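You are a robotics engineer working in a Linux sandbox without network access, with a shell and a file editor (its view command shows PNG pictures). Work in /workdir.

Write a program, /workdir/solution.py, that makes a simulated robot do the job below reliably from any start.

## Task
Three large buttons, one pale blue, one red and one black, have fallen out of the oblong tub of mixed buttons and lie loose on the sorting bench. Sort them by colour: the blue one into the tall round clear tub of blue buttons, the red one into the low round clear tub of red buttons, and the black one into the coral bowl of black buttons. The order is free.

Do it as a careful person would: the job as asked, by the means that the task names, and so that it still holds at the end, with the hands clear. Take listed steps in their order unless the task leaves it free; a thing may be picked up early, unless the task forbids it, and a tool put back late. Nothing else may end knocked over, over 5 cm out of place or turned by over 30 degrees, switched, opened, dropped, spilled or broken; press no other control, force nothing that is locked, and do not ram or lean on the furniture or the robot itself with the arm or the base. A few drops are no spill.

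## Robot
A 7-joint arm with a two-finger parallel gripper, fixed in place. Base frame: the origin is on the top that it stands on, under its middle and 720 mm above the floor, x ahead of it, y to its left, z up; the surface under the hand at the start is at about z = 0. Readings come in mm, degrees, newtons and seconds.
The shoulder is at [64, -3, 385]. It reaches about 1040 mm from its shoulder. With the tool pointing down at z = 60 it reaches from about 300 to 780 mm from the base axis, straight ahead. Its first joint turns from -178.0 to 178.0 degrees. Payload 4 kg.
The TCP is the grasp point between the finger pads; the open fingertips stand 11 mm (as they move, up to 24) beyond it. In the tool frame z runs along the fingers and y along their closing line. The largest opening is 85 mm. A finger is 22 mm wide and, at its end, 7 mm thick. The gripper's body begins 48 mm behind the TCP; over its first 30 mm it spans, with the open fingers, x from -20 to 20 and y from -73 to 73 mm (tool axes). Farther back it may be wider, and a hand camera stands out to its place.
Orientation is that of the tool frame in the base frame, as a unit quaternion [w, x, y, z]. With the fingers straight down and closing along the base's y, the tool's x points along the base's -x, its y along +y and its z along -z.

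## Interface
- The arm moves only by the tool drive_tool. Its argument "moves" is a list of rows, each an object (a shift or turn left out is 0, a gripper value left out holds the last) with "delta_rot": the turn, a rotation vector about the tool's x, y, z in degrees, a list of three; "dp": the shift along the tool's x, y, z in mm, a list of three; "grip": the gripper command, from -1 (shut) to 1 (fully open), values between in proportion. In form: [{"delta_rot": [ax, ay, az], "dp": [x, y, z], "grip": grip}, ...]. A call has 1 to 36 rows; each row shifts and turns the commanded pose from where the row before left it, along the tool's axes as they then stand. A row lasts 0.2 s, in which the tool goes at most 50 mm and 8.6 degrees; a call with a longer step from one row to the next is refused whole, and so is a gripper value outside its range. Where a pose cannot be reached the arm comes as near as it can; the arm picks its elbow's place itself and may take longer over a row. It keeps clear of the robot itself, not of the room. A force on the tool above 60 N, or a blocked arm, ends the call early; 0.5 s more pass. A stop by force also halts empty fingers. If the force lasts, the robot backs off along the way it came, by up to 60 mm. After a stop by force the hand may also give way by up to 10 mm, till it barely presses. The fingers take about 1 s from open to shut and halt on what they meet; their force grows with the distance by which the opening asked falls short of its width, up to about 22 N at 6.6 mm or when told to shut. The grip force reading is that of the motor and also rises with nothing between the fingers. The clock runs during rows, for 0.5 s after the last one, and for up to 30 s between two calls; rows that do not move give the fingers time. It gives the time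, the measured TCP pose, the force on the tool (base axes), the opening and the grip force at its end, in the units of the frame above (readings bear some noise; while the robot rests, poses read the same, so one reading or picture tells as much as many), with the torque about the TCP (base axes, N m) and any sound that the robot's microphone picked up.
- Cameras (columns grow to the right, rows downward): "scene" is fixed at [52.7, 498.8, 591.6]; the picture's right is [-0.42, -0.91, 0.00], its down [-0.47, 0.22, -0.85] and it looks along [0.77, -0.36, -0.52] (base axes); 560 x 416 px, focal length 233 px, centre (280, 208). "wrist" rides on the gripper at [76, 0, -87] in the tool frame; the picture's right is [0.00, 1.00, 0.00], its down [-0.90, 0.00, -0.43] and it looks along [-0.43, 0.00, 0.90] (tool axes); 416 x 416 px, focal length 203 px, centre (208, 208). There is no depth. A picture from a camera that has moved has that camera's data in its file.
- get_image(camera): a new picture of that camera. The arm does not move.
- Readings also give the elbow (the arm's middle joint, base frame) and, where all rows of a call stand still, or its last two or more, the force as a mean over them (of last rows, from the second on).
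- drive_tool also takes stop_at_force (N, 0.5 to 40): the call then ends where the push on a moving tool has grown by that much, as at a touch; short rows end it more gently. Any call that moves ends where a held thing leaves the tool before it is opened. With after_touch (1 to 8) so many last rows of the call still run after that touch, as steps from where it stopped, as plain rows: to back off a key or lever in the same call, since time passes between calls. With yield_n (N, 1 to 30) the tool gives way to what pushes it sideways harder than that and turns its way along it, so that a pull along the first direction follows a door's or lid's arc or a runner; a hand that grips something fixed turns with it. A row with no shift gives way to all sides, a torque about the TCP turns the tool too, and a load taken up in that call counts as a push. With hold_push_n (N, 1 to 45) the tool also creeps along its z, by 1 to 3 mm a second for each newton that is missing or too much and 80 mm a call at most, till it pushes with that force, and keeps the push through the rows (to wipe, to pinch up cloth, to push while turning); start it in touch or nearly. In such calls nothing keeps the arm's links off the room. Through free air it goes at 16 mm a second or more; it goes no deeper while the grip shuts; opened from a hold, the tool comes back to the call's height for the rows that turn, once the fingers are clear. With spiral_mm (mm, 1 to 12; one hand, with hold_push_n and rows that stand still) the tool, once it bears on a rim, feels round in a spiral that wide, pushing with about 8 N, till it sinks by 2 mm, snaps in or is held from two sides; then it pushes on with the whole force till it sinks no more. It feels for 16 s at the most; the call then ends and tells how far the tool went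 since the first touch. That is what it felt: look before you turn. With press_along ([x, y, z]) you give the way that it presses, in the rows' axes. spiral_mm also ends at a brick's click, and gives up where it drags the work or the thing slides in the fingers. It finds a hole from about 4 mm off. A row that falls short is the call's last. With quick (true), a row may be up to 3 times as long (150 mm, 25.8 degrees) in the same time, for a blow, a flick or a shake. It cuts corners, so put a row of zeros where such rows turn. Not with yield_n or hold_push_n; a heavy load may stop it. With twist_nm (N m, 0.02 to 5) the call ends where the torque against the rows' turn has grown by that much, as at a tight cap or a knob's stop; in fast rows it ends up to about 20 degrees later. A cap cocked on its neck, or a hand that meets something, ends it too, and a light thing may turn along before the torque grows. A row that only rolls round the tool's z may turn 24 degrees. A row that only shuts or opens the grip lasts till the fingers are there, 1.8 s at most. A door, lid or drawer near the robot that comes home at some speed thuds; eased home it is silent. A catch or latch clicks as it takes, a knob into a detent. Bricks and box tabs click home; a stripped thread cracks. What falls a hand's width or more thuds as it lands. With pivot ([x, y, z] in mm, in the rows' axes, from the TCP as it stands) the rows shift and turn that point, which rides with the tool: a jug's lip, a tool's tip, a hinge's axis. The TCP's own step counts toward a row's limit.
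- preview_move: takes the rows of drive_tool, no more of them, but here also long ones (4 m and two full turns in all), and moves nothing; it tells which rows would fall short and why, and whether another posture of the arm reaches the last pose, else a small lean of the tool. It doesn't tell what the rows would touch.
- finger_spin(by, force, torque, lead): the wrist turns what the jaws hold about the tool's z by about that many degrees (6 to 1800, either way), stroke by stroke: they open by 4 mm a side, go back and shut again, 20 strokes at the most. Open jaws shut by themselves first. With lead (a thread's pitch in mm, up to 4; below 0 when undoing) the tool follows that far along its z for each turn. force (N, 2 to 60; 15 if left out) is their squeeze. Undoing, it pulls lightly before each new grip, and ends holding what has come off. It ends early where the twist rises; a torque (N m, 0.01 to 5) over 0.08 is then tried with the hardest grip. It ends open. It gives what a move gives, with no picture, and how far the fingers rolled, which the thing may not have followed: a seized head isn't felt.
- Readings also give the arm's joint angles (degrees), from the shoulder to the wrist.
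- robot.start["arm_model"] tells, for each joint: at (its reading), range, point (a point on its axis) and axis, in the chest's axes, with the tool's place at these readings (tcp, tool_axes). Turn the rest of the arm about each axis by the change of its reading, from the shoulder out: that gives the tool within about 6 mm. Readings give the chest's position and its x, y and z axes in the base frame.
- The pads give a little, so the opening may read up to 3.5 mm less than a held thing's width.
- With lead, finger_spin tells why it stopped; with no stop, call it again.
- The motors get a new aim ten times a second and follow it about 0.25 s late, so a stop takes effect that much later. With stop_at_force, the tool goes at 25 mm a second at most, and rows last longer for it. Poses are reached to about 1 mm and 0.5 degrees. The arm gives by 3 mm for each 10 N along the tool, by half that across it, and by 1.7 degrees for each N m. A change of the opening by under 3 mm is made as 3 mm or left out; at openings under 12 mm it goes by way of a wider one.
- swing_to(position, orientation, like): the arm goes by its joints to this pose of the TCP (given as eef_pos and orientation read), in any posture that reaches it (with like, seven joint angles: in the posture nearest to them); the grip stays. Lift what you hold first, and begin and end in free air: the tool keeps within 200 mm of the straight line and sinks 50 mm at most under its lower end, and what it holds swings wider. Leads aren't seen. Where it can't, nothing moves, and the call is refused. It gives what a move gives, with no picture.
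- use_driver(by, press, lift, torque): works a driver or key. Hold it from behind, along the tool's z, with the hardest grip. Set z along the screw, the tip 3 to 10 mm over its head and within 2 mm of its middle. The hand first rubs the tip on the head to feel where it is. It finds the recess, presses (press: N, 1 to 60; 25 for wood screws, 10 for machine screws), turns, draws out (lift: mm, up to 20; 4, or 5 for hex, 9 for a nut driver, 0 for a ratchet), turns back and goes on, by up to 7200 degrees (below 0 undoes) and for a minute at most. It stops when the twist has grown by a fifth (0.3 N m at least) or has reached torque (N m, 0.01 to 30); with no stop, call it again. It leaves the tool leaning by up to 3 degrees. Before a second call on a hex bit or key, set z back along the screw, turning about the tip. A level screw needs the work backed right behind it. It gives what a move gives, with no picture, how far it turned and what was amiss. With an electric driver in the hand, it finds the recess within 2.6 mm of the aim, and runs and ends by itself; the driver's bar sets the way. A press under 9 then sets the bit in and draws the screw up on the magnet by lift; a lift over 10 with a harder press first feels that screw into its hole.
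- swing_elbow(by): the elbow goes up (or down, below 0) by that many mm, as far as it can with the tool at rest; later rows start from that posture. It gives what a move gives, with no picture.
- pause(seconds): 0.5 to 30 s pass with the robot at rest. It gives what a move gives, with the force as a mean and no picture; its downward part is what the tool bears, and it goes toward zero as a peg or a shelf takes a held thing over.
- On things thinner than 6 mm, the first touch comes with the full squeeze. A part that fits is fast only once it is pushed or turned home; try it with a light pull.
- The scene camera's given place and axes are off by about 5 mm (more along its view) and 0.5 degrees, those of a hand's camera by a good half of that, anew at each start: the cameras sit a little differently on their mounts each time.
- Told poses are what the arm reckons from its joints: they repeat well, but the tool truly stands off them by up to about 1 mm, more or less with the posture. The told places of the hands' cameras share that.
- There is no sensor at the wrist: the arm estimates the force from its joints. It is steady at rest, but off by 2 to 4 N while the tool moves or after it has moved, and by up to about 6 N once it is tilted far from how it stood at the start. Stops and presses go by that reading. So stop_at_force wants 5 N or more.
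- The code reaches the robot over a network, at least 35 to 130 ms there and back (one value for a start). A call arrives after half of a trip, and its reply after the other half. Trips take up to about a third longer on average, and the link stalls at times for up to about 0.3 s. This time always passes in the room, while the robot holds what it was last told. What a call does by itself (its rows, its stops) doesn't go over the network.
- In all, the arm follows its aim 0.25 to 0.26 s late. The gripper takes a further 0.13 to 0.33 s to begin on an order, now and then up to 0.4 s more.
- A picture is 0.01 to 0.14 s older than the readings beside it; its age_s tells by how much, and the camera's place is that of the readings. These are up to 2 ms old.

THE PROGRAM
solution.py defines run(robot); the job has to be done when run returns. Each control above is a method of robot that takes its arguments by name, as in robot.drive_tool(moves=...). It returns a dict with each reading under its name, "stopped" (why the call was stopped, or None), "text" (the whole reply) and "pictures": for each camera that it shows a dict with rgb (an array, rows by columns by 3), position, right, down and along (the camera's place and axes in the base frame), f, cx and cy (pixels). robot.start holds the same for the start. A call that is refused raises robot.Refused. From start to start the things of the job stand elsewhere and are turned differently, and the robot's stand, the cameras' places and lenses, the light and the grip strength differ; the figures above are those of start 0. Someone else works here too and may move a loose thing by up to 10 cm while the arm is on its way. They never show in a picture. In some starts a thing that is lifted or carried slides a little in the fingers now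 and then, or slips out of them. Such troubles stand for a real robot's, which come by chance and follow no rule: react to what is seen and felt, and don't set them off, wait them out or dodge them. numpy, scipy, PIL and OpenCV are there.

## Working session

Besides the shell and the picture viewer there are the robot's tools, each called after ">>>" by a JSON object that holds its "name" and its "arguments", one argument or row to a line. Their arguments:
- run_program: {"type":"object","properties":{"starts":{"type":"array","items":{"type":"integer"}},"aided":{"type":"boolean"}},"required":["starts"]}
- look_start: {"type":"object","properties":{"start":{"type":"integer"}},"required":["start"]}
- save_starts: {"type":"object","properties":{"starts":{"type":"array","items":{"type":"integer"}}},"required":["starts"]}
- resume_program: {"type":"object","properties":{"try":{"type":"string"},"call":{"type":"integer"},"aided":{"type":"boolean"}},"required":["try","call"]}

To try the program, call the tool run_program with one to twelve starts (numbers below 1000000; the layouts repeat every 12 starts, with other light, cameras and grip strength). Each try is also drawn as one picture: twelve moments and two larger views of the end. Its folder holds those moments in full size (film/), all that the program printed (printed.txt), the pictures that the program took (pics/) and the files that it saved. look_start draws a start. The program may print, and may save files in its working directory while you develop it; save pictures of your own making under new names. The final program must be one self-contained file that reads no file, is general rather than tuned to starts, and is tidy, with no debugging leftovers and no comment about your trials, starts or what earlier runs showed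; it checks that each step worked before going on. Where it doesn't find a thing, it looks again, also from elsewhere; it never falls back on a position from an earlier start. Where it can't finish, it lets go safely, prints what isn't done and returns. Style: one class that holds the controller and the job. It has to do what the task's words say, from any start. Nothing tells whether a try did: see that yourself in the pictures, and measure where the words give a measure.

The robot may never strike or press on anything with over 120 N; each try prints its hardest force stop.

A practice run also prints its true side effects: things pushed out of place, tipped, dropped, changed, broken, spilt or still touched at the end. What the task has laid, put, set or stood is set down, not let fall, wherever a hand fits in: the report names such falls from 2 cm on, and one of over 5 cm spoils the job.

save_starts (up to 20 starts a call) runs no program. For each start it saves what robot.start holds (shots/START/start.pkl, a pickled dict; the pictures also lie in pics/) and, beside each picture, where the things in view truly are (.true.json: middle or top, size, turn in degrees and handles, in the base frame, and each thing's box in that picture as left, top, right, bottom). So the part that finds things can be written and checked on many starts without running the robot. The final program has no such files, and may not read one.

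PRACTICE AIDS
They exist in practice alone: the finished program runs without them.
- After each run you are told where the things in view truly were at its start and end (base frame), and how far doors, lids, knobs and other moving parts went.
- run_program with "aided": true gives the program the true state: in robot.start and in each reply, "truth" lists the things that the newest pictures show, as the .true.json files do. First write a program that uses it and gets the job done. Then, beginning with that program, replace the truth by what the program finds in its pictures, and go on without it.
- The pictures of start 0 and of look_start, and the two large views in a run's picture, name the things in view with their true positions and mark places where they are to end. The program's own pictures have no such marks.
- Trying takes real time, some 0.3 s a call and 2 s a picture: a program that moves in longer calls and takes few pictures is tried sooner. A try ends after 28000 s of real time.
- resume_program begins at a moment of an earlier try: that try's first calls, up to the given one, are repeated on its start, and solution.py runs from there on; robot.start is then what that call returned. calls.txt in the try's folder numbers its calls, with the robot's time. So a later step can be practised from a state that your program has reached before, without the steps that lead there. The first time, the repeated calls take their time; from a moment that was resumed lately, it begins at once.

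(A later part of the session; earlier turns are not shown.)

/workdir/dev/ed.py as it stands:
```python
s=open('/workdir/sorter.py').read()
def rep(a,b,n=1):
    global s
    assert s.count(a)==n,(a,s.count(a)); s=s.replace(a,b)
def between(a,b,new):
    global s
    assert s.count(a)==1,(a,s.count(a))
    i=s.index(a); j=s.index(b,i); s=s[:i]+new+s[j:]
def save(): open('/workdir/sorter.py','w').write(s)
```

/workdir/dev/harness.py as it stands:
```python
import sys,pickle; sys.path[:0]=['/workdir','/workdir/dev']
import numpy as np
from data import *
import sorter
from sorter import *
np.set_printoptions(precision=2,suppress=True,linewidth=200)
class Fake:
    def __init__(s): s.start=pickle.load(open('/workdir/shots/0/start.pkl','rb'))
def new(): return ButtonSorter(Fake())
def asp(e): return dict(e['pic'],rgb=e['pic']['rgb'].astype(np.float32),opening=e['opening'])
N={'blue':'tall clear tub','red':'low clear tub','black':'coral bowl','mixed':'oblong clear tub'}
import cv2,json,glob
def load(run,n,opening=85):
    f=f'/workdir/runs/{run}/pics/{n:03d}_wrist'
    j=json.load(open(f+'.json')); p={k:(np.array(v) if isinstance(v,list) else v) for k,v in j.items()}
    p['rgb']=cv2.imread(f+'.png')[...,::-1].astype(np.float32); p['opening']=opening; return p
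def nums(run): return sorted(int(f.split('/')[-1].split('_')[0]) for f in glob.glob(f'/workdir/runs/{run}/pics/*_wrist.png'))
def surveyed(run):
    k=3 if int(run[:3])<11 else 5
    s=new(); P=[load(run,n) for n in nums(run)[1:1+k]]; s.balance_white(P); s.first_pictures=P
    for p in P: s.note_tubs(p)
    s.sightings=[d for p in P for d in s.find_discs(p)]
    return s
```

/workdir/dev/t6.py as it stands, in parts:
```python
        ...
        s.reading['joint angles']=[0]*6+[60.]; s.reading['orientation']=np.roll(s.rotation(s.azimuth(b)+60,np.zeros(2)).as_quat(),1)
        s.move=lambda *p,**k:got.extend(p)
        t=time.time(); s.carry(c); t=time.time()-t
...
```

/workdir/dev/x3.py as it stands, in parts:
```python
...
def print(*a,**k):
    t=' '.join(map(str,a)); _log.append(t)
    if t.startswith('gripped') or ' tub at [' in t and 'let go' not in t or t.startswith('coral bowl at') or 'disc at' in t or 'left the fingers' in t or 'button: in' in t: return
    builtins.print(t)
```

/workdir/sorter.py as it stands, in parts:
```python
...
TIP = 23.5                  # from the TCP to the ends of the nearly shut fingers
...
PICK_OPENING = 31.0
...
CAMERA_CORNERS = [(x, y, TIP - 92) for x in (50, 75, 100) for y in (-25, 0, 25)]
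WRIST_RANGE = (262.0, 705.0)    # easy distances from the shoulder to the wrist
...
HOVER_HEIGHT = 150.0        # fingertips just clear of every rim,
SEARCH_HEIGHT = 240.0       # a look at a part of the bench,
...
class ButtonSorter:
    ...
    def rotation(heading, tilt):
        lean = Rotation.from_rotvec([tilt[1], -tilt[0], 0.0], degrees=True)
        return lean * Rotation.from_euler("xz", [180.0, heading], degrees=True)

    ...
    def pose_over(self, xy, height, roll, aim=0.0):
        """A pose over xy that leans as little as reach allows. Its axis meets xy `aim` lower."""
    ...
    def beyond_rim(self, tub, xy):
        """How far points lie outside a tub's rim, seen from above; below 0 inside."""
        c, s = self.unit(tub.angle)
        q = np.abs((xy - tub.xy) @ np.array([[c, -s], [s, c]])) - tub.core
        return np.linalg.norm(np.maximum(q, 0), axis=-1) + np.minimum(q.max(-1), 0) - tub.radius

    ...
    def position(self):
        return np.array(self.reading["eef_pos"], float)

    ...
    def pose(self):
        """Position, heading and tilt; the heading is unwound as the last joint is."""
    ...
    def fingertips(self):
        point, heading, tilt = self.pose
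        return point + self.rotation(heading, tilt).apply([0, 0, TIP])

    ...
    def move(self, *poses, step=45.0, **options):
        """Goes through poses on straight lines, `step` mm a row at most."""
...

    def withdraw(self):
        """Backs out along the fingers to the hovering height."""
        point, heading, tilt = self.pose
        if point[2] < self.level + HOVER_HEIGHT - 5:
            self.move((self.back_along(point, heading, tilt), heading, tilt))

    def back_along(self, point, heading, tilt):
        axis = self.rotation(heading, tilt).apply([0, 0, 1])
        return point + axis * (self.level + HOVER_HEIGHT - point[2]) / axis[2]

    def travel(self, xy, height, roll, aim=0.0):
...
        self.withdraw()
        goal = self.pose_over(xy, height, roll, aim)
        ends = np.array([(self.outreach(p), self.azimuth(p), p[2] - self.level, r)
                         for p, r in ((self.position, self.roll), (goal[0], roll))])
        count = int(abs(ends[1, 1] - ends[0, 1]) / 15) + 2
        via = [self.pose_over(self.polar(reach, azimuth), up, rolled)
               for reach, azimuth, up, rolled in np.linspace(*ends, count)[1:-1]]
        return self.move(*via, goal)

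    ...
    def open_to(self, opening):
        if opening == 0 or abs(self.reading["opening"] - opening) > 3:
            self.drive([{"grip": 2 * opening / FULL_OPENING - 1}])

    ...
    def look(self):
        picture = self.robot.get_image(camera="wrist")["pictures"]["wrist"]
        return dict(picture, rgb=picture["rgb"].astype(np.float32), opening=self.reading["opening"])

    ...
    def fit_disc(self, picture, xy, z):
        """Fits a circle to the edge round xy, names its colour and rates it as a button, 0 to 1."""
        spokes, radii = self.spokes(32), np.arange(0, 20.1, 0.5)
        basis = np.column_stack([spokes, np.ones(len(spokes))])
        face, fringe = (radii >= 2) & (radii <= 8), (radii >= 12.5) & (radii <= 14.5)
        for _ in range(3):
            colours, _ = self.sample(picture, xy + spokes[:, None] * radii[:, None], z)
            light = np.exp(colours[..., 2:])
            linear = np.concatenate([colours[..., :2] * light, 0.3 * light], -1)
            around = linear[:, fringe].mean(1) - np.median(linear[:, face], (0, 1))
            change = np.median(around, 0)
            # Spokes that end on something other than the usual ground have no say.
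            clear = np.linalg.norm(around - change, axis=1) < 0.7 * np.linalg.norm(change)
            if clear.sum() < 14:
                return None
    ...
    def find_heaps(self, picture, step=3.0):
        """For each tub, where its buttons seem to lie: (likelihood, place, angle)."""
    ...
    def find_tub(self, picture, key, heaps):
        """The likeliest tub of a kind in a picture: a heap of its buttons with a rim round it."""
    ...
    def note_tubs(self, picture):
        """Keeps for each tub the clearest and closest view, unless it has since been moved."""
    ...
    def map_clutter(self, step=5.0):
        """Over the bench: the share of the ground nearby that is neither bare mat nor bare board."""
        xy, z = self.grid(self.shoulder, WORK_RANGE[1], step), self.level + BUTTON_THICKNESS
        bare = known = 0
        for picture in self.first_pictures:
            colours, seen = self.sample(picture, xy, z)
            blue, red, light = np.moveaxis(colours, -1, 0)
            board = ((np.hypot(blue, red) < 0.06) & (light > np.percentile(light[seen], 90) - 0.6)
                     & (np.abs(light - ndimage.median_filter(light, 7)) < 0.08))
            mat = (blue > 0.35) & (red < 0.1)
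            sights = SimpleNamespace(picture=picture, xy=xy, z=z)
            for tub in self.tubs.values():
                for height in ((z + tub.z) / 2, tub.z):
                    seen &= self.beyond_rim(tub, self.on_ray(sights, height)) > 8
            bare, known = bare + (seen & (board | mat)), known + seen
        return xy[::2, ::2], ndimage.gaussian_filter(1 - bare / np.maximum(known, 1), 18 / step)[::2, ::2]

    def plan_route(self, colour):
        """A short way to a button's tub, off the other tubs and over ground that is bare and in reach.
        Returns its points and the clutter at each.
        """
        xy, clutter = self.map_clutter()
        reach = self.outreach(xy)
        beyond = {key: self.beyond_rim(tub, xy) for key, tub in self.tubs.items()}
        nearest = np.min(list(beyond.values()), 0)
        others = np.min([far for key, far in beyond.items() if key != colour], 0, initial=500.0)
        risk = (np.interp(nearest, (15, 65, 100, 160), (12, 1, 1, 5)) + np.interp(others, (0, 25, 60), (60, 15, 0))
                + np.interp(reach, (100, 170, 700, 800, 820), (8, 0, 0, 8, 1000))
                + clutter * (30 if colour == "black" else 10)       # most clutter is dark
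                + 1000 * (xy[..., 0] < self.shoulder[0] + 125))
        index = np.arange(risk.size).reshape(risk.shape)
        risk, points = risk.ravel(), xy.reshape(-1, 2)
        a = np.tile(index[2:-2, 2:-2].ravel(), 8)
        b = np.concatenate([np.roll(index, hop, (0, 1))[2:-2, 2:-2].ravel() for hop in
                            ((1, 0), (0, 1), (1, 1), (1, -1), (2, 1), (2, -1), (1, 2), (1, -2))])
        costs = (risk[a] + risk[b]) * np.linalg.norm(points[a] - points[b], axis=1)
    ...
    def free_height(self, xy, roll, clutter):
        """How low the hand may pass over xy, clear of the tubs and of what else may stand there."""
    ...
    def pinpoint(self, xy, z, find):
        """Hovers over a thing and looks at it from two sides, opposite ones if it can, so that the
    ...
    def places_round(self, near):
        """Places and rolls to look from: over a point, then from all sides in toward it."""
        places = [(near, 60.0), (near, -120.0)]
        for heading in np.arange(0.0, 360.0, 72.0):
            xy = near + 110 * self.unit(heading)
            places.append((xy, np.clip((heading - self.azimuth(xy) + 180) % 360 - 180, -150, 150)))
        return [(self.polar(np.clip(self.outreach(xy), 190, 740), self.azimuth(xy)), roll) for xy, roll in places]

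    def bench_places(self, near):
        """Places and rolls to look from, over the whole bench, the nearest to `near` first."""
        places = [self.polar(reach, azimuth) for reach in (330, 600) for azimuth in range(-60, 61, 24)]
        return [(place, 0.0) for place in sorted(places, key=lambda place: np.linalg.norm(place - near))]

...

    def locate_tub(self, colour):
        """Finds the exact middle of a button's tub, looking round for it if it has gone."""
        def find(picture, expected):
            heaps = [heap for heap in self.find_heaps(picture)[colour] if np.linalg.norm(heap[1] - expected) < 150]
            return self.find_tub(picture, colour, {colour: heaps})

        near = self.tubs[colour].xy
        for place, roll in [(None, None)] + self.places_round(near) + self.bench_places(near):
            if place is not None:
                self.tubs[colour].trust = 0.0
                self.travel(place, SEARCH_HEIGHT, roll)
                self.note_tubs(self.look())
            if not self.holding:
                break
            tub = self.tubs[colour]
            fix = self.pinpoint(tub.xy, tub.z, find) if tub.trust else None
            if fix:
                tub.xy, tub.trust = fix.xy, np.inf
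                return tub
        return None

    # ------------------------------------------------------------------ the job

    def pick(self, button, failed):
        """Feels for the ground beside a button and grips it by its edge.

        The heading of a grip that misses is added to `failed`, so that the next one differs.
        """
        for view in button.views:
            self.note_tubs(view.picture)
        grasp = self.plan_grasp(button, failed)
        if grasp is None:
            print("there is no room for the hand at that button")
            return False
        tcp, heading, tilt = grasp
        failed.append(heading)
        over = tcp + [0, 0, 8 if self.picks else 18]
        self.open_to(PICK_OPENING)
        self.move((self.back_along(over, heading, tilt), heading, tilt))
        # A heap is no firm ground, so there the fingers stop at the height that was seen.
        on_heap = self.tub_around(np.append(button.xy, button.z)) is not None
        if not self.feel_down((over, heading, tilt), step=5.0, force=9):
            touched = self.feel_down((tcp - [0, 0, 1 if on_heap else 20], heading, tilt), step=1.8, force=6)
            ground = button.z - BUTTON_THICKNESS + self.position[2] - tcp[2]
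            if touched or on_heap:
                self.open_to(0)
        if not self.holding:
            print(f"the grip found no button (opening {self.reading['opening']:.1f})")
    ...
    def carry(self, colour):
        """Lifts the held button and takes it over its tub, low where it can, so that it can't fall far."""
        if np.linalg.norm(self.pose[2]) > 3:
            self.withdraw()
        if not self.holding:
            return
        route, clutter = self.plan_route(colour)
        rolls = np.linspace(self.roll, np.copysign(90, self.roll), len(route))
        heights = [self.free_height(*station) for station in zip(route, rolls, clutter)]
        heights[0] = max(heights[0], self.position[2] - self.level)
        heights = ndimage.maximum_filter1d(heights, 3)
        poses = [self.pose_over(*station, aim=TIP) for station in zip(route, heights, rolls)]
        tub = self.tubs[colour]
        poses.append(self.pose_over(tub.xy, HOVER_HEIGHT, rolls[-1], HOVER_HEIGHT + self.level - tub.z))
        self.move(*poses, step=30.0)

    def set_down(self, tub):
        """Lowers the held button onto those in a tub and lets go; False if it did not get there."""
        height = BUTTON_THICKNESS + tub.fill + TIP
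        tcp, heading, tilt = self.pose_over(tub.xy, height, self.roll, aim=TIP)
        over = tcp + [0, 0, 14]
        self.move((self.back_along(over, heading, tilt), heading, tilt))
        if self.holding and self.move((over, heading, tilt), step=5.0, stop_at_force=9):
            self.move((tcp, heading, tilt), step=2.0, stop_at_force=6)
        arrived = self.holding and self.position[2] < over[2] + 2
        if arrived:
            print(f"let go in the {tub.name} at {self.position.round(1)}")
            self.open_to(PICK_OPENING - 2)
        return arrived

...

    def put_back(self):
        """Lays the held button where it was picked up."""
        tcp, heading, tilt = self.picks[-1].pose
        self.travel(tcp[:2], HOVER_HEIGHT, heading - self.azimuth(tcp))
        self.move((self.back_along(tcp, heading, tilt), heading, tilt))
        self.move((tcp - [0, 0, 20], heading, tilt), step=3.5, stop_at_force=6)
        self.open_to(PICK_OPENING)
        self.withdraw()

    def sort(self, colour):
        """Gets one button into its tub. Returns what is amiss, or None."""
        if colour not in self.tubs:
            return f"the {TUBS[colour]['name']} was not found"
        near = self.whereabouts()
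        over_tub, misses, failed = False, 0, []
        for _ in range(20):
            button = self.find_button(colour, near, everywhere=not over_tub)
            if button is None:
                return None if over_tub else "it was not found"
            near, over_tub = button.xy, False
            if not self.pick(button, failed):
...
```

View /workdir/dev/s.png

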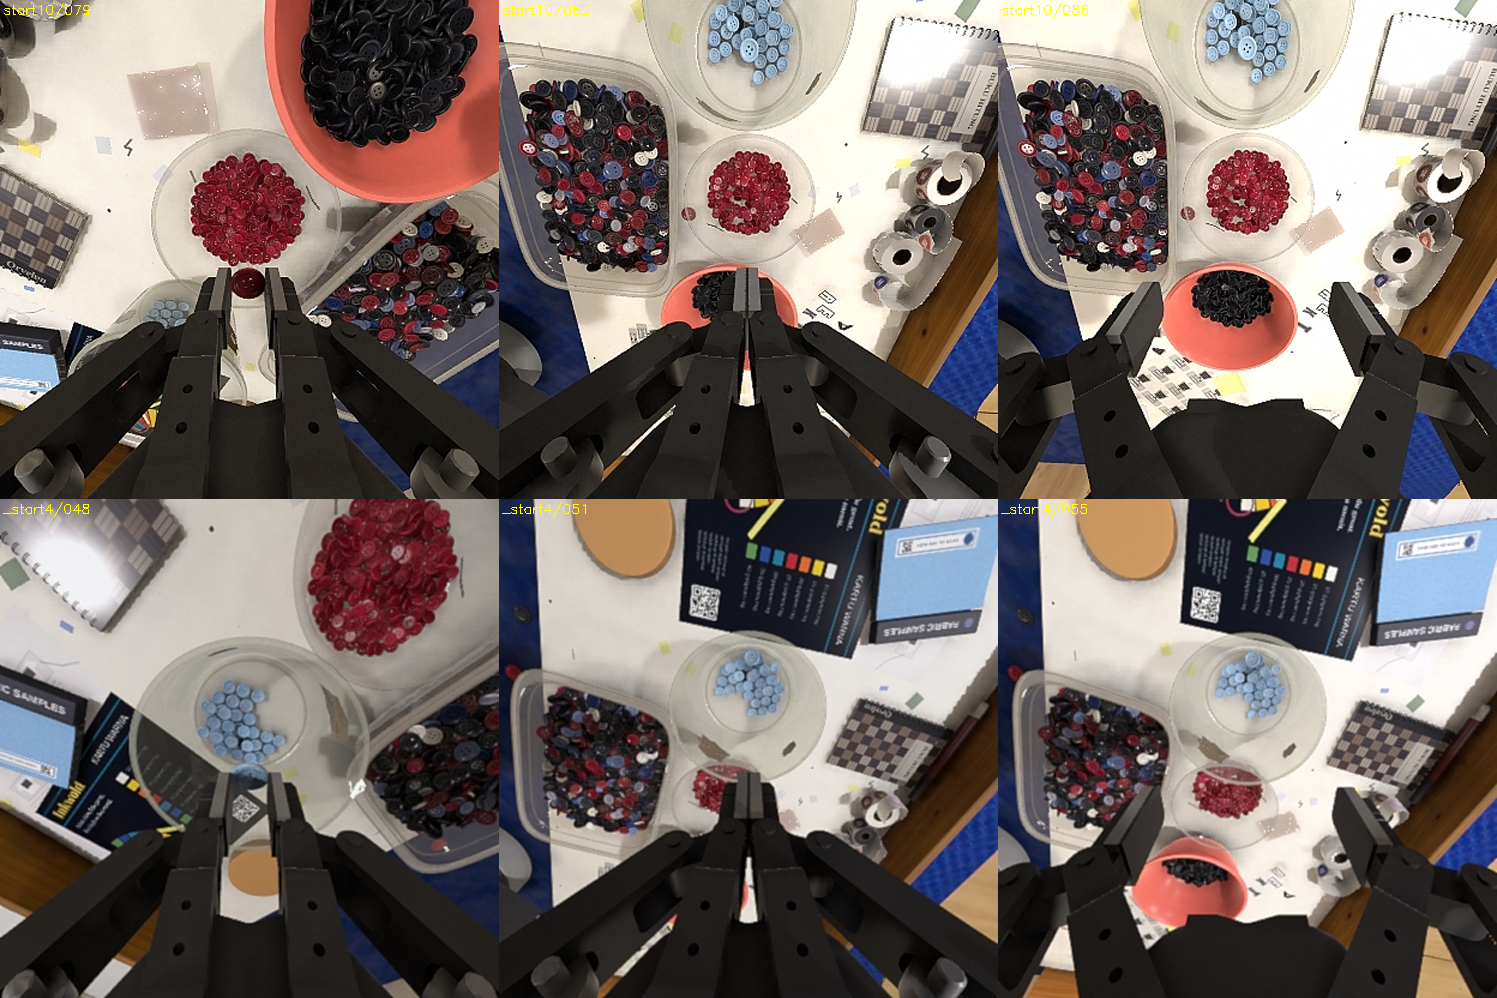

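```bash
cd /workdir/dev; python3 - <<'E'
from harness import *
m=Fake().start['arm_model']; print(m['range']); 
P=np.array(m['point']); print(P, m['at'])
E
cat > e25.py <<'E'
from ed import *
rep('WRIST_RANGE = (262.0, 705.0)','WRIST_RANGE = (248.0, 705.0)')
between('    def withdraw(self):','    def travel(','''    def withdraw(self, height=HOVER_HEIGHT):
        """Backs out along the fingers, if the hand is lower than a height."""
        if self.position[2] < self.level + height - 5:
            self.move(self.backed_out(self.pose, self.level + height))

    def backed_out(self, pose, z):
        point, heading, tilt = pose
        axis = self.rotation(heading, tilt).apply([0, 0, 1])
        return point + axis * (z - point[2]) / axis[2], heading, tilt

''')
rep('''        self.open_to(PICK_OPENING)
        self.move((self.back_along(over, heading, tilt), heading, tilt))
''','''        self.open_to(PICK_OPENING)
        self.move(self.backed_out((over, heading, tilt), self.level + HOVER_HEIGHT))
''')
rep('''        self.move((self.back_along(tcp, heading, tilt), heading, tilt))
''','''        self.move(self.backed_out((tcp, heading, tilt), self.level + HOVER_HEIGHT))
''')
rep('''        self.move((self.back_along(over, heading, tilt), heading, tilt))
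        if self.holding and''','''        self.move(self.backed_out((over, heading, tilt), self.position[2]))
        if self.holding and''')
between('''        if np.linalg.norm(self.pose[2]) > 3:''','    def set_down(','''        self.withdraw(self.free_height(self.fingertips[:2], self.roll, 0.0))
        if not self.holding:
            return
        route, clutter = self.plan_route(colour)
        plans = []
        for end in np.unique(np.clip(self.roll + np.arange(-120, 121, 60), -135, 135)):
            rolls = np.linspace(self.roll, end, len(route))
            heights = [self.free_height(*station) for station in zip(route, rolls, clutter)]
            heights[0] = max(heights[0], self.position[2] - self.level)
            heights = ndimage.maximum_filter1d(heights, 3)
            plans.append((heights.sum() + abs(end - self.roll) / 4, heights, rolls))
        _, heights, rolls = min(plans, key=lambda plan: plan[0])
        self.move(*(self.pose_over(*station, aim=TIP) for station in zip(route, heights, rolls)), step=30.0)

''')
between('    def locate_tub(','    # ------------------------------------------------------------------ the job','''    def tub_near(self, picture, colour, expected):
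        heaps = [heap for heap in self.find_heaps(picture)[colour] if np.linalg.norm(heap[1] - expected) < 150]
        return self.find_tub(picture, colour, {colour: heaps})

    def locate_tub(self, colour):
        """Finds the exact middle of a button's tub, looking round for it if it has gone."""
        held, near = self.holding, self.tubs[colour].xy
        for place, roll in [(None, None)] + self.places_round(near) + self.bench_places(near):
            if held and not self.holding:
                break
            if place is not None:
                self.tubs[colour].trust = 0.0
                self.travel(place, SEARCH_HEIGHT, roll)
                self.note_tubs(self.look())
            tub = self.tubs[colour]
            fix = tub.trust and self.pinpoint(tub.xy, tub.z, lambda picture, xy: self.tub_near(picture, colour, xy))
            if fix:
                tub.xy, tub.trust = fix.xy, np.inf
                return True
        return False

    def tub_unmoved(self, colour):
        """Whether one look shows a tub where it was located."""
        tub = self.tubs[colour]
        seen = self.tub_near(self.look(), colour, tub.xy)
        print("CHECK", colour, seen and (seen.xy - tub.xy).round(1), seen and round(seen.quality, 2))
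        return tub.trust == np.inf and seen is not None and np.linalg.norm(seen.xy - tub.xy) < 10

''')
between('''        for _ in range(3):
            tub = self.locate_tub(colour) if''','    def put_back(','''        for attempt in range(3):
            located = self.holding and ((attempt == 0 and self.tub_unmoved(colour)) or self.locate_tub(colour))
            if not located:
                break
            if self.set_down(self.tubs[colour]):
                return True
        return False

''')
rep('''        if colour not in self.tubs:
''','''        if colour not in self.tubs or not self.locate_tub(colour):
''')
rep('''np.interp(reach, (100, 170, 700, 800, 820), (8, 0, 0, 8, 1000))''','''np.interp(reach, (110, 170, 240, 700, 800, 820), (25, 6, 0, 0, 8, 1000))''')
rep('''        return xy[::2, ::2], ndimage.gaussian_filter(1 - bare / np.maximum(known, 1), 18 / step)[::2, ::2]
''','''        clutter = 1 - bare / np.maximum(known, 1)
        for tub in self.tubs.values():
            clutter[self.beyond_rim(tub, xy) < 10] = 0.0
        return xy[::2, ::2], ndimage.gaussian_filter(clutter, 18 / step)[::2, ::2]
''')
rep('''the share of the ground nearby that is neither bare mat nor bare board."""''','''the share of the ground nearby that is not bare mat, bare board or a tub."""''')
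save()
E
python3 e25.py; grep -n back_along ../sorter.py; sed -i 's/s.move=lambda \*p,\*\*k:got.extend(p)/s.move=lambda *p,**k:got.extend(p) if len(p)>1 else None/; s/b\[2\]=21/b[2]=60/' t6.py; python3 t6.py 012_start12 012_start17 012_start18 012_start21 013_start16 017_start35
```

```text
[[-175.0, 175.0], [-126.0, 126.0], [-175.0, 175.0], [2.0, 145.0], [-175.0, 175.0], [-117.0, 117.0], [-175.0, 175.0]]
[[  60.     0.  -128.3]
 [  64.3   -3.3    0. ]
 [ 100.8   34.   203.9]
 [ 127.    78.7  407.9]
 [ 238.8  249.9  366.9]
 [ 298.1  335.2  346.1]
 [ 298.1  335.3  178.6]] [52.59, 14.24, -2.43, 87.13, 0.62, 78.6, 124.91]
012_start12 blue 0.9s len 420 h 36 36 36 36 36 36 36 36 36 36 36 36 36 116 116 116 116 116 116
012_start12 red 0.9s len 854 h 36 36 36 36 36 36 36 36 36 36 36 44 81 81 81 81 81 81 81 81 81 81 81 81 81 53 53 53 53 51 47 71 71 71 71 71 71
012_start12 black 1.0s len 688 h 36 36 36 36 36 36 36 36 36 36 36 36 36 36 48 68 68 68 60 40 36 36 36 36 58 97 97 97 97 97 97
012_start17 blue 0.9s len 460 h 36 36 36 36 36 36 36 36 36 36 36 36 36 36 36 116 116 116 116 116 116
012_start17 red 1.0s len 1222 h 36 36 36 36 36 36 36 36 36 36 36 36 36 36 36 36 36 36 36 56 66 66 66 46 36 36 36 36 36 36 36 36 36 36 36 36 36 36 36 36 36 36 36 36 36 36 36 71 71 71 71 71 71
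012_start17 black 0.9s len 687 h 36 36 36 36 36 36 36 36 36 36 36 36 36 36 36 36 36 36 36 36 36 36 36 36 97 97 97 97 97 97
012_start18 blue 0.9s len 451 h 36 36 36 36 36 36 36 36 43 43 43 38 36 36 116 116 116 116 116 116
012_start18 red 0.9s len 898 h 36 36 36 36 36 36 36 36 43 43 43 38 36 46 81 81 81 81 81 81 81 81 81 81 81 81 79 36 61 61 61 54 36 71 71 71 71 71 71
012_start18 black 1.0s len 703 h 45 45 36 36 36 36 36 36 36 36 36 36 36 36 36 36 36 36 36 36 43 43 43 43 75 102 102 102 101 101 100
012_start21 blue 0.9s len 364 h 36 36 36 36 36 36 36 36 36 36 36 116 116 116 116 116 116
012_start21 red 1.0s len 1300 h 36 36 36 36 36 36 36 36 36 36 36 36 36 36 36 36 36 36 36 36 36 36 61 61 61 48 41 41 41 36 36 36 36 36 36 36 36 36 36 36 36 36 36 36 36 36 36 36 36 36 71 71 71 71 71 71
012_start21 black 0.9s len 677 h 36 36 36 36 36 36 36 36 36 36 36 36 36 36 36 36 36 36 36 36 36 36 36 97 97 97 97 97 97 97
013_start16 blue 0.9s len 402 h 36 36 36 36 36 36 36 36 36 36 36 36 116 116 116 116 116 116
013_start16 red 0.9s len 872 h 43 43 36 36 36 36 36 36 36 36 36 36 41 81 81 81 81 81 81 81 81 81 81 81 81 81 76 69 69 69 62 62 71 71 71 71 71 71
013_start16 black 0.9s len 655 h 36 36 36 36 36 36 36 36 36 36 36 36 40 60 68 68 68 43 36 36 36 36 60 97 97 97 97 97 97
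017_start35 blue 0.8s len 451 h 36 36 36 36 36 36 36 36 36 36 36 36 36 36 116 116 116 116 116 116
017_start35 red 1.0s len 1256 h 36 36 36 36 36 36 36 36 36 36 36 40 46 53 53 53 39 36 36 36 49 56 56 56 42 37 37 36 36 36 36 36 36 36 36 36 36 36 36 36 36 36 36 36 36 36 36 36 71 71 71 71 71 71
017_start35 black 0.9s len 717 h 36 36 36 36 36 36 36 36 36 36 36 36 36 36 36 43 43 43 43 36 36 36 36 36 36 80 97 97 97 97 97 97
```

View /workdir/dev/s.png

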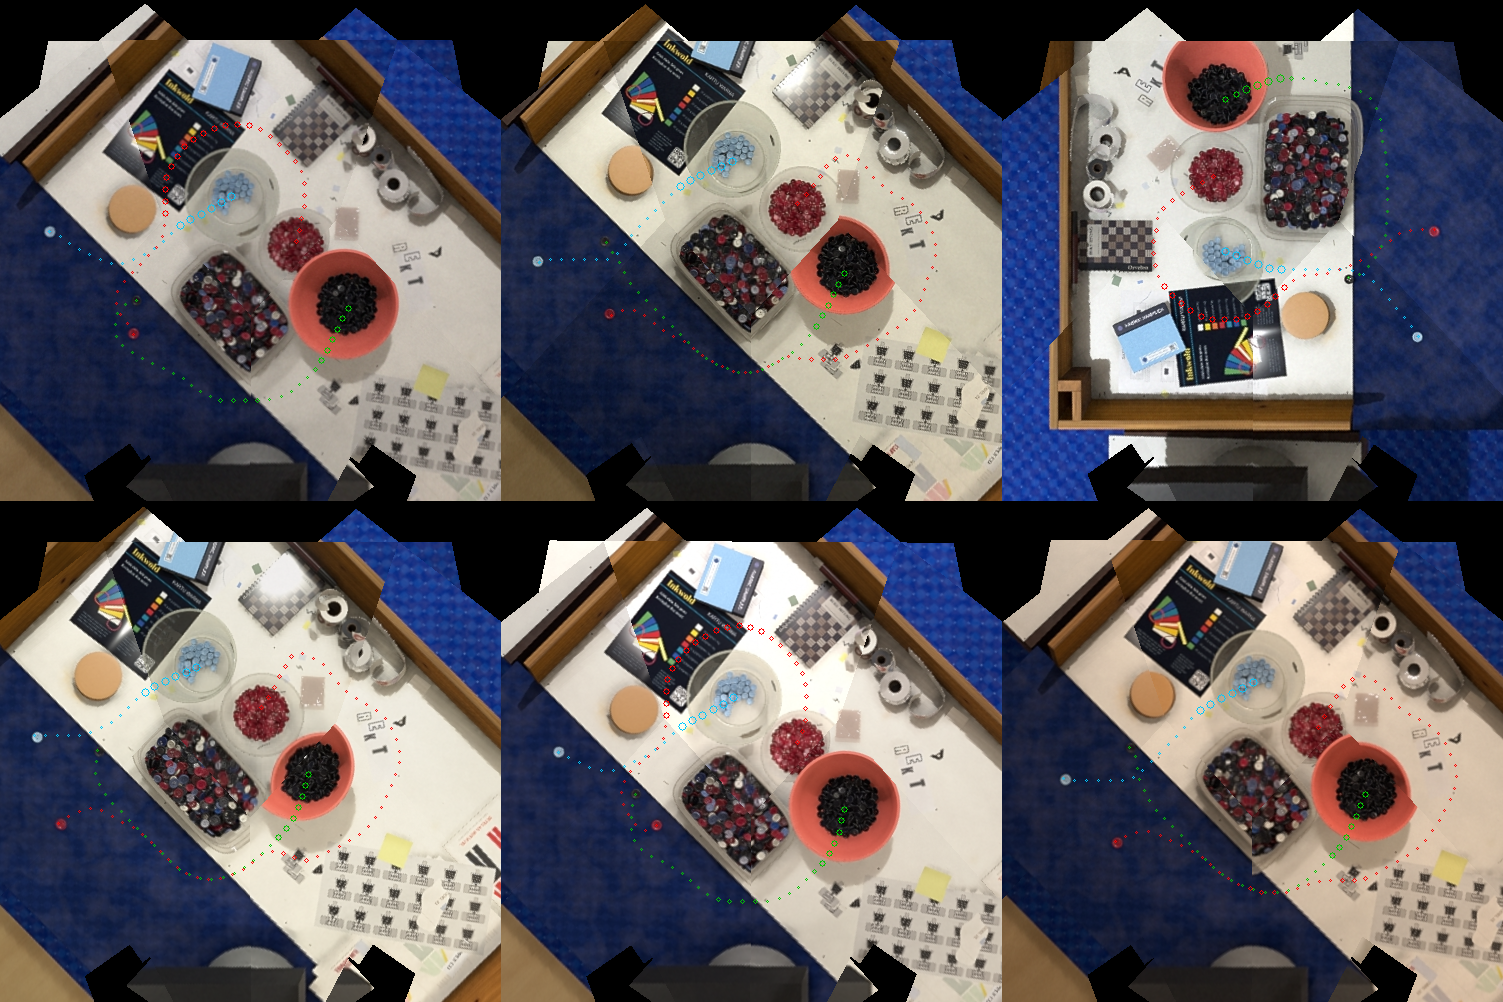

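```bash
cd /workdir && wc -l sorter.py solution.py && sed -n 1,340p sorter.py
```

```text
   966 sorter.py
   958 solution.py
  1924 total
"""Sort three loose buttons by colour into their tubs, guided by the wrist camera and by touch.

Lengths are in mm and angles in degrees, in the base frame. The tool's attitude is a heading
(where the camera side of the hand faces) and a tilt (a level vector: the way the fingers point
off the vertical, its length the angle). Roll is the heading counted from straight outward.
"""
from types import SimpleNamespace

import cv2
import numpy as np
from scipy import ndimage, sparse
from scipy.sparse.csgraph import dijkstra
from scipy.spatial.transform import Rotation

COLOURS = ("blue", "red", "black")
BUTTON_RADIUS = 10.0
BUTTON_THICKNESS = 4.0

# A rim is a rectangle of half sides `core`, grown by `radius`; the wall draws in by `taper`
# down to the foot. A button is let go `fill` above the foot, on those that lie there.
TUBS = {
    "blue": dict(name="tall tub", core=(0, 0), radius=76, height=98, taper=18, fill=12),
    "red": dict(name="low tub", core=(0, 0), radius=76, height=53, taper=18, fill=14),
    "black": dict(name="coral bowl", core=(0, 0), radius=90, height=79, taper=28, fill=25),
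    "mixed": dict(name="oblong tub", core=(90, 53), radius=40, height=61, taper=18, fill=38),
}

TIP = 23.5                  # from the TCP to the ends of the nearly shut fingers
PAD = 11.0                  # half the width of a finger
PICK_OPENING = 31.0
FULL_OPENING = 85.0
# The hand's outline at the picking opening: height over the fingertips, half x, half y.
HAND = np.array([(0, 11, 23), (20, 11, 27), (38, 14, 32), (55, 19, 46), (72, 20, 60),
                 (88, 22, 68), (102, 38, 68), (140, 45, 50)], float)
CAMERA_CORNERS = [(x, y, TIP - 92) for x in (50, 75, 100) for y in (-25, 0, 25)]
WRIST_RANGE = (248.0, 705.0)    # easy distances from the shoulder to the wrist
WORK_RANGE = (70.0, 880.0)      # distances from the first joint's axis that a leaning tool reaches

LOW_HEIGHT = 60.0           # TCP heights over the bench: fingertips clear of flat things,
HOVER_HEIGHT = 150.0        # fingertips just clear of every rim,
SEARCH_HEIGHT = 240.0       # a look at a part of the bench,
SURVEY_HEIGHT = 370.0       # and a look at most of it

CLEAR, DOUBTFUL = 0.55, 0.27    # how well a disc must rate as a button, at first and at the least

# Colours are handled as (blueness, redness, log brightness); these steps are plainly visible.
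CONTRAST = np.array([0.25, 0.2, 0.4], np.float32)


class ButtonSorter:
    """Drives the arm, reads its pictures and does the job."""

    def __init__(self, robot):
        self.robot = robot
        self.reading = robot.start
        model = robot.start["arm_model"]
        joints = np.array(model["point"], float)
        self.shoulder = np.append(joints[0, :2], joints[1, 2]) + robot.start["chest position"]
        self.wrist_length = np.linalg.norm(joints[5] - model["tcp"])
        point, heading, tilt = self.pose
        camera = robot.start["pictures"]["wrist"]["position"]
        self.camera_place = self.rotation(heading, tilt).inv().apply(camera - point)
        self.mount_error = np.zeros(3)      # of the camera, in its own axes
        self.white_gains = np.ones(3)
        self.first_pictures = []    # the bench before anything was touched
        self.tubs = {}              # colour: shape and place
        self.sightings = []         # discs seen and not yet looked at closely
        self.ruled_out = []         # places where a disc proved to be no button
        self.picks = []             # each grip that held: colour, place, ground height, pose

    # ------------------------------------------------------------------ geometry

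    @staticmethod
    def unit(angle):
        angle = np.radians(angle)
        return np.stack([np.cos(angle), np.sin(angle)], -1)

    @classmethod
    def spokes(cls, count):
        return cls.unit(np.arange(count) * 360.0 / count)

    @staticmethod
    def rotation(heading, tilt):
        lean = Rotation.from_rotvec([tilt[1], -tilt[0], 0.0], degrees=True)
        return lean * Rotation.from_euler("xz", [180.0, heading], degrees=True)

    @property
    def level(self):
        """The bench's height, as far as it has been felt."""
        return min((pick.ground for pick in self.picks), default=0.0)

    def picked_up(self, colour):
        return [pick for pick in self.picks if pick.colour == colour]

    def azimuth(self, point):
        return np.degrees(np.arctan2(point[1] - self.shoulder[1], point[0] - self.shoulder[0]))

    def outreach(self, xy):
        return np.linalg.norm(np.asarray(xy)[..., :2] - self.shoulder[:2], axis=-1)

    def polar(self, reach, azimuth):
        return self.shoulder[:2] + reach * self.unit(azimuth)

    def in_easy_reach(self, tcp, finger_axis):
        span = np.linalg.norm(tcp - self.wrist_length * finger_axis - self.shoulder, axis=-1)
        return (span >= WRIST_RANGE[0]) & (span <= WRIST_RANGE[1])

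    def pose_over(self, xy, height, roll, aim=0.0):
        """A pose over xy that leans as little as reach allows. Its axis meets xy `aim` lower."""
        azimuth = self.azimuth(xy)
        for lean in sorted(range(-36, 37), key=abs):
            tilt = lean * self.unit(azimuth)
            axis = self.rotation(0.0, tilt).apply([0, 0, 1])
            tcp = np.append(xy + aim * axis[:2] / axis[2], self.level + height)
            if self.in_easy_reach(tcp, axis):
                break
        return tcp, azimuth + roll, tilt

    def beyond_rim(self, tub, xy):
        """How far points lie outside a tub's rim, seen from above; below 0 inside."""
        c, s = self.unit(tub.angle)
        q = np.abs((xy - tub.xy) @ np.array([[c, -s], [s, c]])) - tub.core
        return np.linalg.norm(np.maximum(q, 0), axis=-1) + np.minimum(q.max(-1), 0) - tub.radius

    def beyond_wall(self, tub, points):
        """How far points lie outside a tub's wall at their own height, and over its rim."""
        over = points[..., 2] - self.level - tub.height - BUTTON_THICKNESS
        inset = tub.taper * np.clip(-over / tub.height, 0, 1)
        return self.beyond_rim(tub, points[..., :2]) + inset, over

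    def tub_around(self, point):
        """The key of the tub that a point lies in, or None."""
        return next((key for key, tub in self.tubs.items() if self.beyond_wall(tub, point)[0] < -3), None)

    # ------------------------------------------------------------------ the arm

    @property
    def position(self):
        return np.array(self.reading["eef_pos"], float)

    @property
    def pose(self):
        """Position, heading and tilt; the heading is unwound as the last joint is."""
        tool = Rotation.from_quat(np.roll(self.reading["orientation"], -1))
        axis = tool.apply([0, 0, 1])
        tilt = axis[:2] / max(np.hypot(*axis[:2]), 1e-9) * np.degrees(np.arccos(min(-axis[2], 1)))
        heading = (self.rotation(0.0, tilt).inv() * tool).as_rotvec(degrees=True)[2] * -1
        wound = self.azimuth(self.position) + self.reading["joint angles"][6]
        return self.position, heading + 360 * round((wound - heading) / 360), tilt

    @property
    def fingertips(self):
        point, heading, tilt = self.pose
        return point + self.rotation(heading, tilt).apply([0, 0, TIP])

    @property
    def roll(self):
        return self.pose[1] - self.azimuth(self.position)

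    @property
    def holding(self):
        return abs(self.reading["opening"] - 2 * BUTTON_RADIUS + 0.5) < 3.0

    def drive(self, rows, **options):
        """Runs rows; tells whether they ran without a stop."""
        for first in range(0, len(rows), 36):
            self.reading = self.robot.drive_tool(moves=rows[first:first + 36], **options)
            if self.reading["stopped"]:
                return False
        return True

    def move(self, *poses, step=45.0, **options):
        """Goes through poses on straight lines, `step` mm a row at most."""
        rows = []
        last = self.pose
        at, tool = last[0], self.rotation(*last[1:])
        for pose in poses:
            turn = abs(pose[1] - last[1]) + np.linalg.norm(pose[2] - last[2])
            count = int(max(np.linalg.norm(pose[0] - last[0]) / step, turn / 8.0)) + 1
            for part in np.arange(1, count + 1) / count:
                point, heading, tilt = (a + part * (b - a) for a, b in zip(last, pose))
                turned = self.rotation(heading, tilt)
                rows.append({"dp": tool.inv().apply(point - at).tolist(),
                             "delta_rot": (tool.inv() * turned).as_rotvec(degrees=True).tolist()})
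                at, tool = point, turned
            last = pose
        return self.drive(rows, **options)

    def feel_down(self, pose, step, force):
        """Creeps toward a pose. True once two touches in a row have come at the same height."""
        last = np.inf
        while not self.move(pose, step=step, stop_at_force=force):
            if last - self.position[2] < 0.8:
                return True
            last = self.position[2]
        return False

    def withdraw(self, height=HOVER_HEIGHT):
        """Backs out along the fingers, if the hand is lower than a height."""
        if self.position[2] < self.level + height - 5:
            self.move(self.backed_out(self.pose, self.level + height))

    def backed_out(self, pose, z):
        point, heading, tilt = pose
        axis = self.rotation(heading, tilt).apply([0, 0, 1])
        return point + axis * (z - point[2]) / axis[2], heading, tilt

    def travel(self, xy, height, roll, aim=0.0):
        """Goes on an arc round the base to a pose over xy, never under the hovering height."""
        self.withdraw()
        goal = self.pose_over(xy, height, roll, aim)
        ends = np.array([(self.outreach(p), self.azimuth(p), p[2] - self.level, r)
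                         for p, r in ((self.position, self.roll), (goal[0], roll))])
        count = int(abs(ends[1, 1] - ends[0, 1]) / 15) + 2
        via = [self.pose_over(self.polar(reach, azimuth), up, rolled)
               for reach, azimuth, up, rolled in np.linspace(*ends, count)[1:-1]]
        return self.move(*via, goal)

    def roll_to(self, roll):
        turn = self.roll - roll
        count = int(abs(turn) / 23) + 1
        if abs(turn) > 2:
            self.drive([{"delta_rot": [0.0, 0.0, turn / count]}] * count)

    def open_to(self, opening):
        if opening == 0 or abs(self.reading["opening"] - opening) > 3:
            self.drive([{"grip": 2 * opening / FULL_OPENING - 1}])

    def overlook(self, azimuth):
        """Goes high over the bench, and into the plain elbow-up posture where a swing can."""
        self.withdraw()
        if self.position[2] < self.level + SEARCH_HEIGHT:
            self.travel(self.position[:2], SURVEY_HEIGHT - 70, self.roll)
        xy = self.polar(490.0, azimuth)
        tool = self.rotation(azimuth, 14.0 * self.unit(azimuth))
        try:
            self.reading = self.robot.swing_to(
                position=[*xy.tolist(), self.level + SURVEY_HEIGHT],
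                orientation=np.roll(tool.as_quat(), 1).tolist(),
                like=[float(azimuth), 15.0, 0.0, 95.0, 0.0, 55.0, 0.0])
        except self.robot.Refused:
            self.travel(xy, SURVEY_HEIGHT, 0.0)

    # ------------------------------------------------------------------ pictures

    def look(self):
        picture = self.robot.get_image(camera="wrist")["pictures"]["wrist"]
        return dict(picture, rgb=picture["rgb"].astype(np.float32), opening=self.reading["opening"])

    @staticmethod
    def axes(picture):
        return np.array([picture["right"], picture["down"], picture["along"]])

    def eye(self, picture):
        return picture["position"] + self.mount_error @ self.axes(picture)

    def calibrate(self, views, point):
        """Shifts the camera so that the views of a point, known by touch, lead to it."""
        errors = []
        for view in views:
            ray = np.append(view.xy, view.z) - self.eye(view.picture)
            miss = point - self.eye(view.picture)
            errors.append(self.axes(view.picture) @ (miss - ray * (miss @ ray) / (ray @ ray)))
        self.mount_error += np.mean(errors, 0)

    def balance_white(self, pictures):
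        """Takes the colour cast from the bright, nearly grey parts of the pictures."""
        pixels = np.concatenate([p["rgb"][:int(p["cy"])].reshape(-1, 3) for p in pictures])
        low, high = pixels.min(1), pixels.max(1)
        white = pixels[(low > 110) & (high < 248) & (low > 0.72 * high)]
        if len(white) > 500:
            self.white_gains = 1 / np.median(white / white.mean(1, keepdims=True), 0)

    def sample(self, picture, xy, z):
        """The colours at points xy of the level plane z, and which of them are in view."""
        ray = np.concatenate([xy, np.full(xy.shape[:-1] + (1,), z)], -1) - self.eye(picture)
        depth = np.maximum(ray @ picture["along"], 1.0)
        u, v = ray @ picture["right"] / depth, ray @ picture["down"] / depth
        column = (picture["cx"] + picture["f"] * u - 0.5).astype(np.float32)
        row = (picture["cy"] + picture["f"] * v - 0.5).astype(np.float32)
        rows, columns = picture["rgb"].shape[:2]
        hand = (v > 0.27) | ((v > 0.05) & (np.abs(u) < (picture["opening"] + 44) / 220))
        between_fingers = (v < 0.55) & (np.abs(u) < (picture["opening"] - 40) / 150)
        seen = ((column >= 0) & (column <= columns - 1) & (row >= 0) & (row <= rows - 1)
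                & (between_fingers | ~hand))
        rgb = cv2.remap(picture["rgb"], column, row, cv2.INTER_LINEAR,
                        borderMode=cv2.BORDER_REPLICATE) * self.white_gains
        mean = rgb.mean(-1) + 12
        colours = [(rgb[..., 2] - rgb[..., 1]) / mean, (rgb[..., 0] - rgb[..., 1]) / mean, np.log(mean)]
        return np.stack(colours, -1).astype(np.float32), seen

    @staticmethod
    def grid(centre, half, step):
        ticks = np.arange(-half, half + step / 2, step)
        return np.stack(np.meshgrid(centre[0] + ticks, centre[1] + ticks, indexing="ij"), -1)

    def top_view(self, picture, z, step):
        """The picture redrawn on the level plane z: points, colours, and which are in view."""
        xy = self.grid(picture["position"], 1.35 * (picture["position"][2] - z), step)
        colours, seen = self.sample(picture, xy, z)
        box = ndimage.find_objects(seen.astype(int))[0]
        return xy[box], colours[box], seen[box]

    def on_ray(self, sighting, z):
        """Where the line of sight through a sighting meets the level plane z."""
        eye = self.eye(sighting.picture)
        return eye[:2] + (sighting.xy - eye[:2]) * (eye[2] - z) / (eye[2] - sighting.z)

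    def triangulate(self, first, second):
        """Where two lines of sight meet, and by how much they miss each other."""
        low, high = (self.on_ray(first, z) - self.on_ray(second, z) for z in (0.0, 1.0))
        z = low @ (low - high) / np.sum((low - high) ** 2)
        a, b = self.on_ray(first, z), self.on_ray(second, z)
        return np.append((a + b) / 2, z), np.linalg.norm(a - b)

    # ------------------------------------------------------------------ seeing buttons

    def find_discs(self, picture, step=1.5):
        """All button-sized discs of the three colours that lie in reach and are not put away."""
        z = self.level + BUTTON_THICKNESS
        xy, colours, seen = self.top_view(picture, z, step)
        fine = cv2.GaussianBlur(colours / CONTRAST, (0, 0), 1.2 / step)
        core = cv2.GaussianBlur(fine, (0, 0), 3.5 / step)
        score = np.zeros(seen.shape, np.float32)
        for spoke in self.spokes(12):
            face, near, far = (np.roll(fine, tuple(-np.round(r * spoke / step).astype(int)), (0, 1))
                               for r in (5.5, 15, 21))
            contrast = np.linalg.norm(core - near, axis=-1)
            uneven = np.linalg.norm(face - core, axis=-1) + np.linalg.norm(near - far, axis=-1)
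            score += np.clip(contrast - 0.3, 0, 1) * np.clip(1 - uneven / (contrast + 0.1), 0, 1) / 12
        reach = self.outreach(xy)
        score *= ndimage.minimum_filter(seen, int(26 / step), mode="constant")
        score *= (reach > WORK_RANGE[0]) & (reach < WORK_RANGE[1])
        discs = []
        for peak in np.argwhere((score == ndimage.maximum_filter(score, int(20 / step))) & (score > 0.36)):
            disc = self.fit_disc(picture, xy[tuple(peak)], z)
            if disc and not self.put_away(disc):
                disc.quality *= min(1.0, score[tuple(peak)] / 0.65) * self.novelty(disc, z)
                discs.append(disc)
        return discs
```

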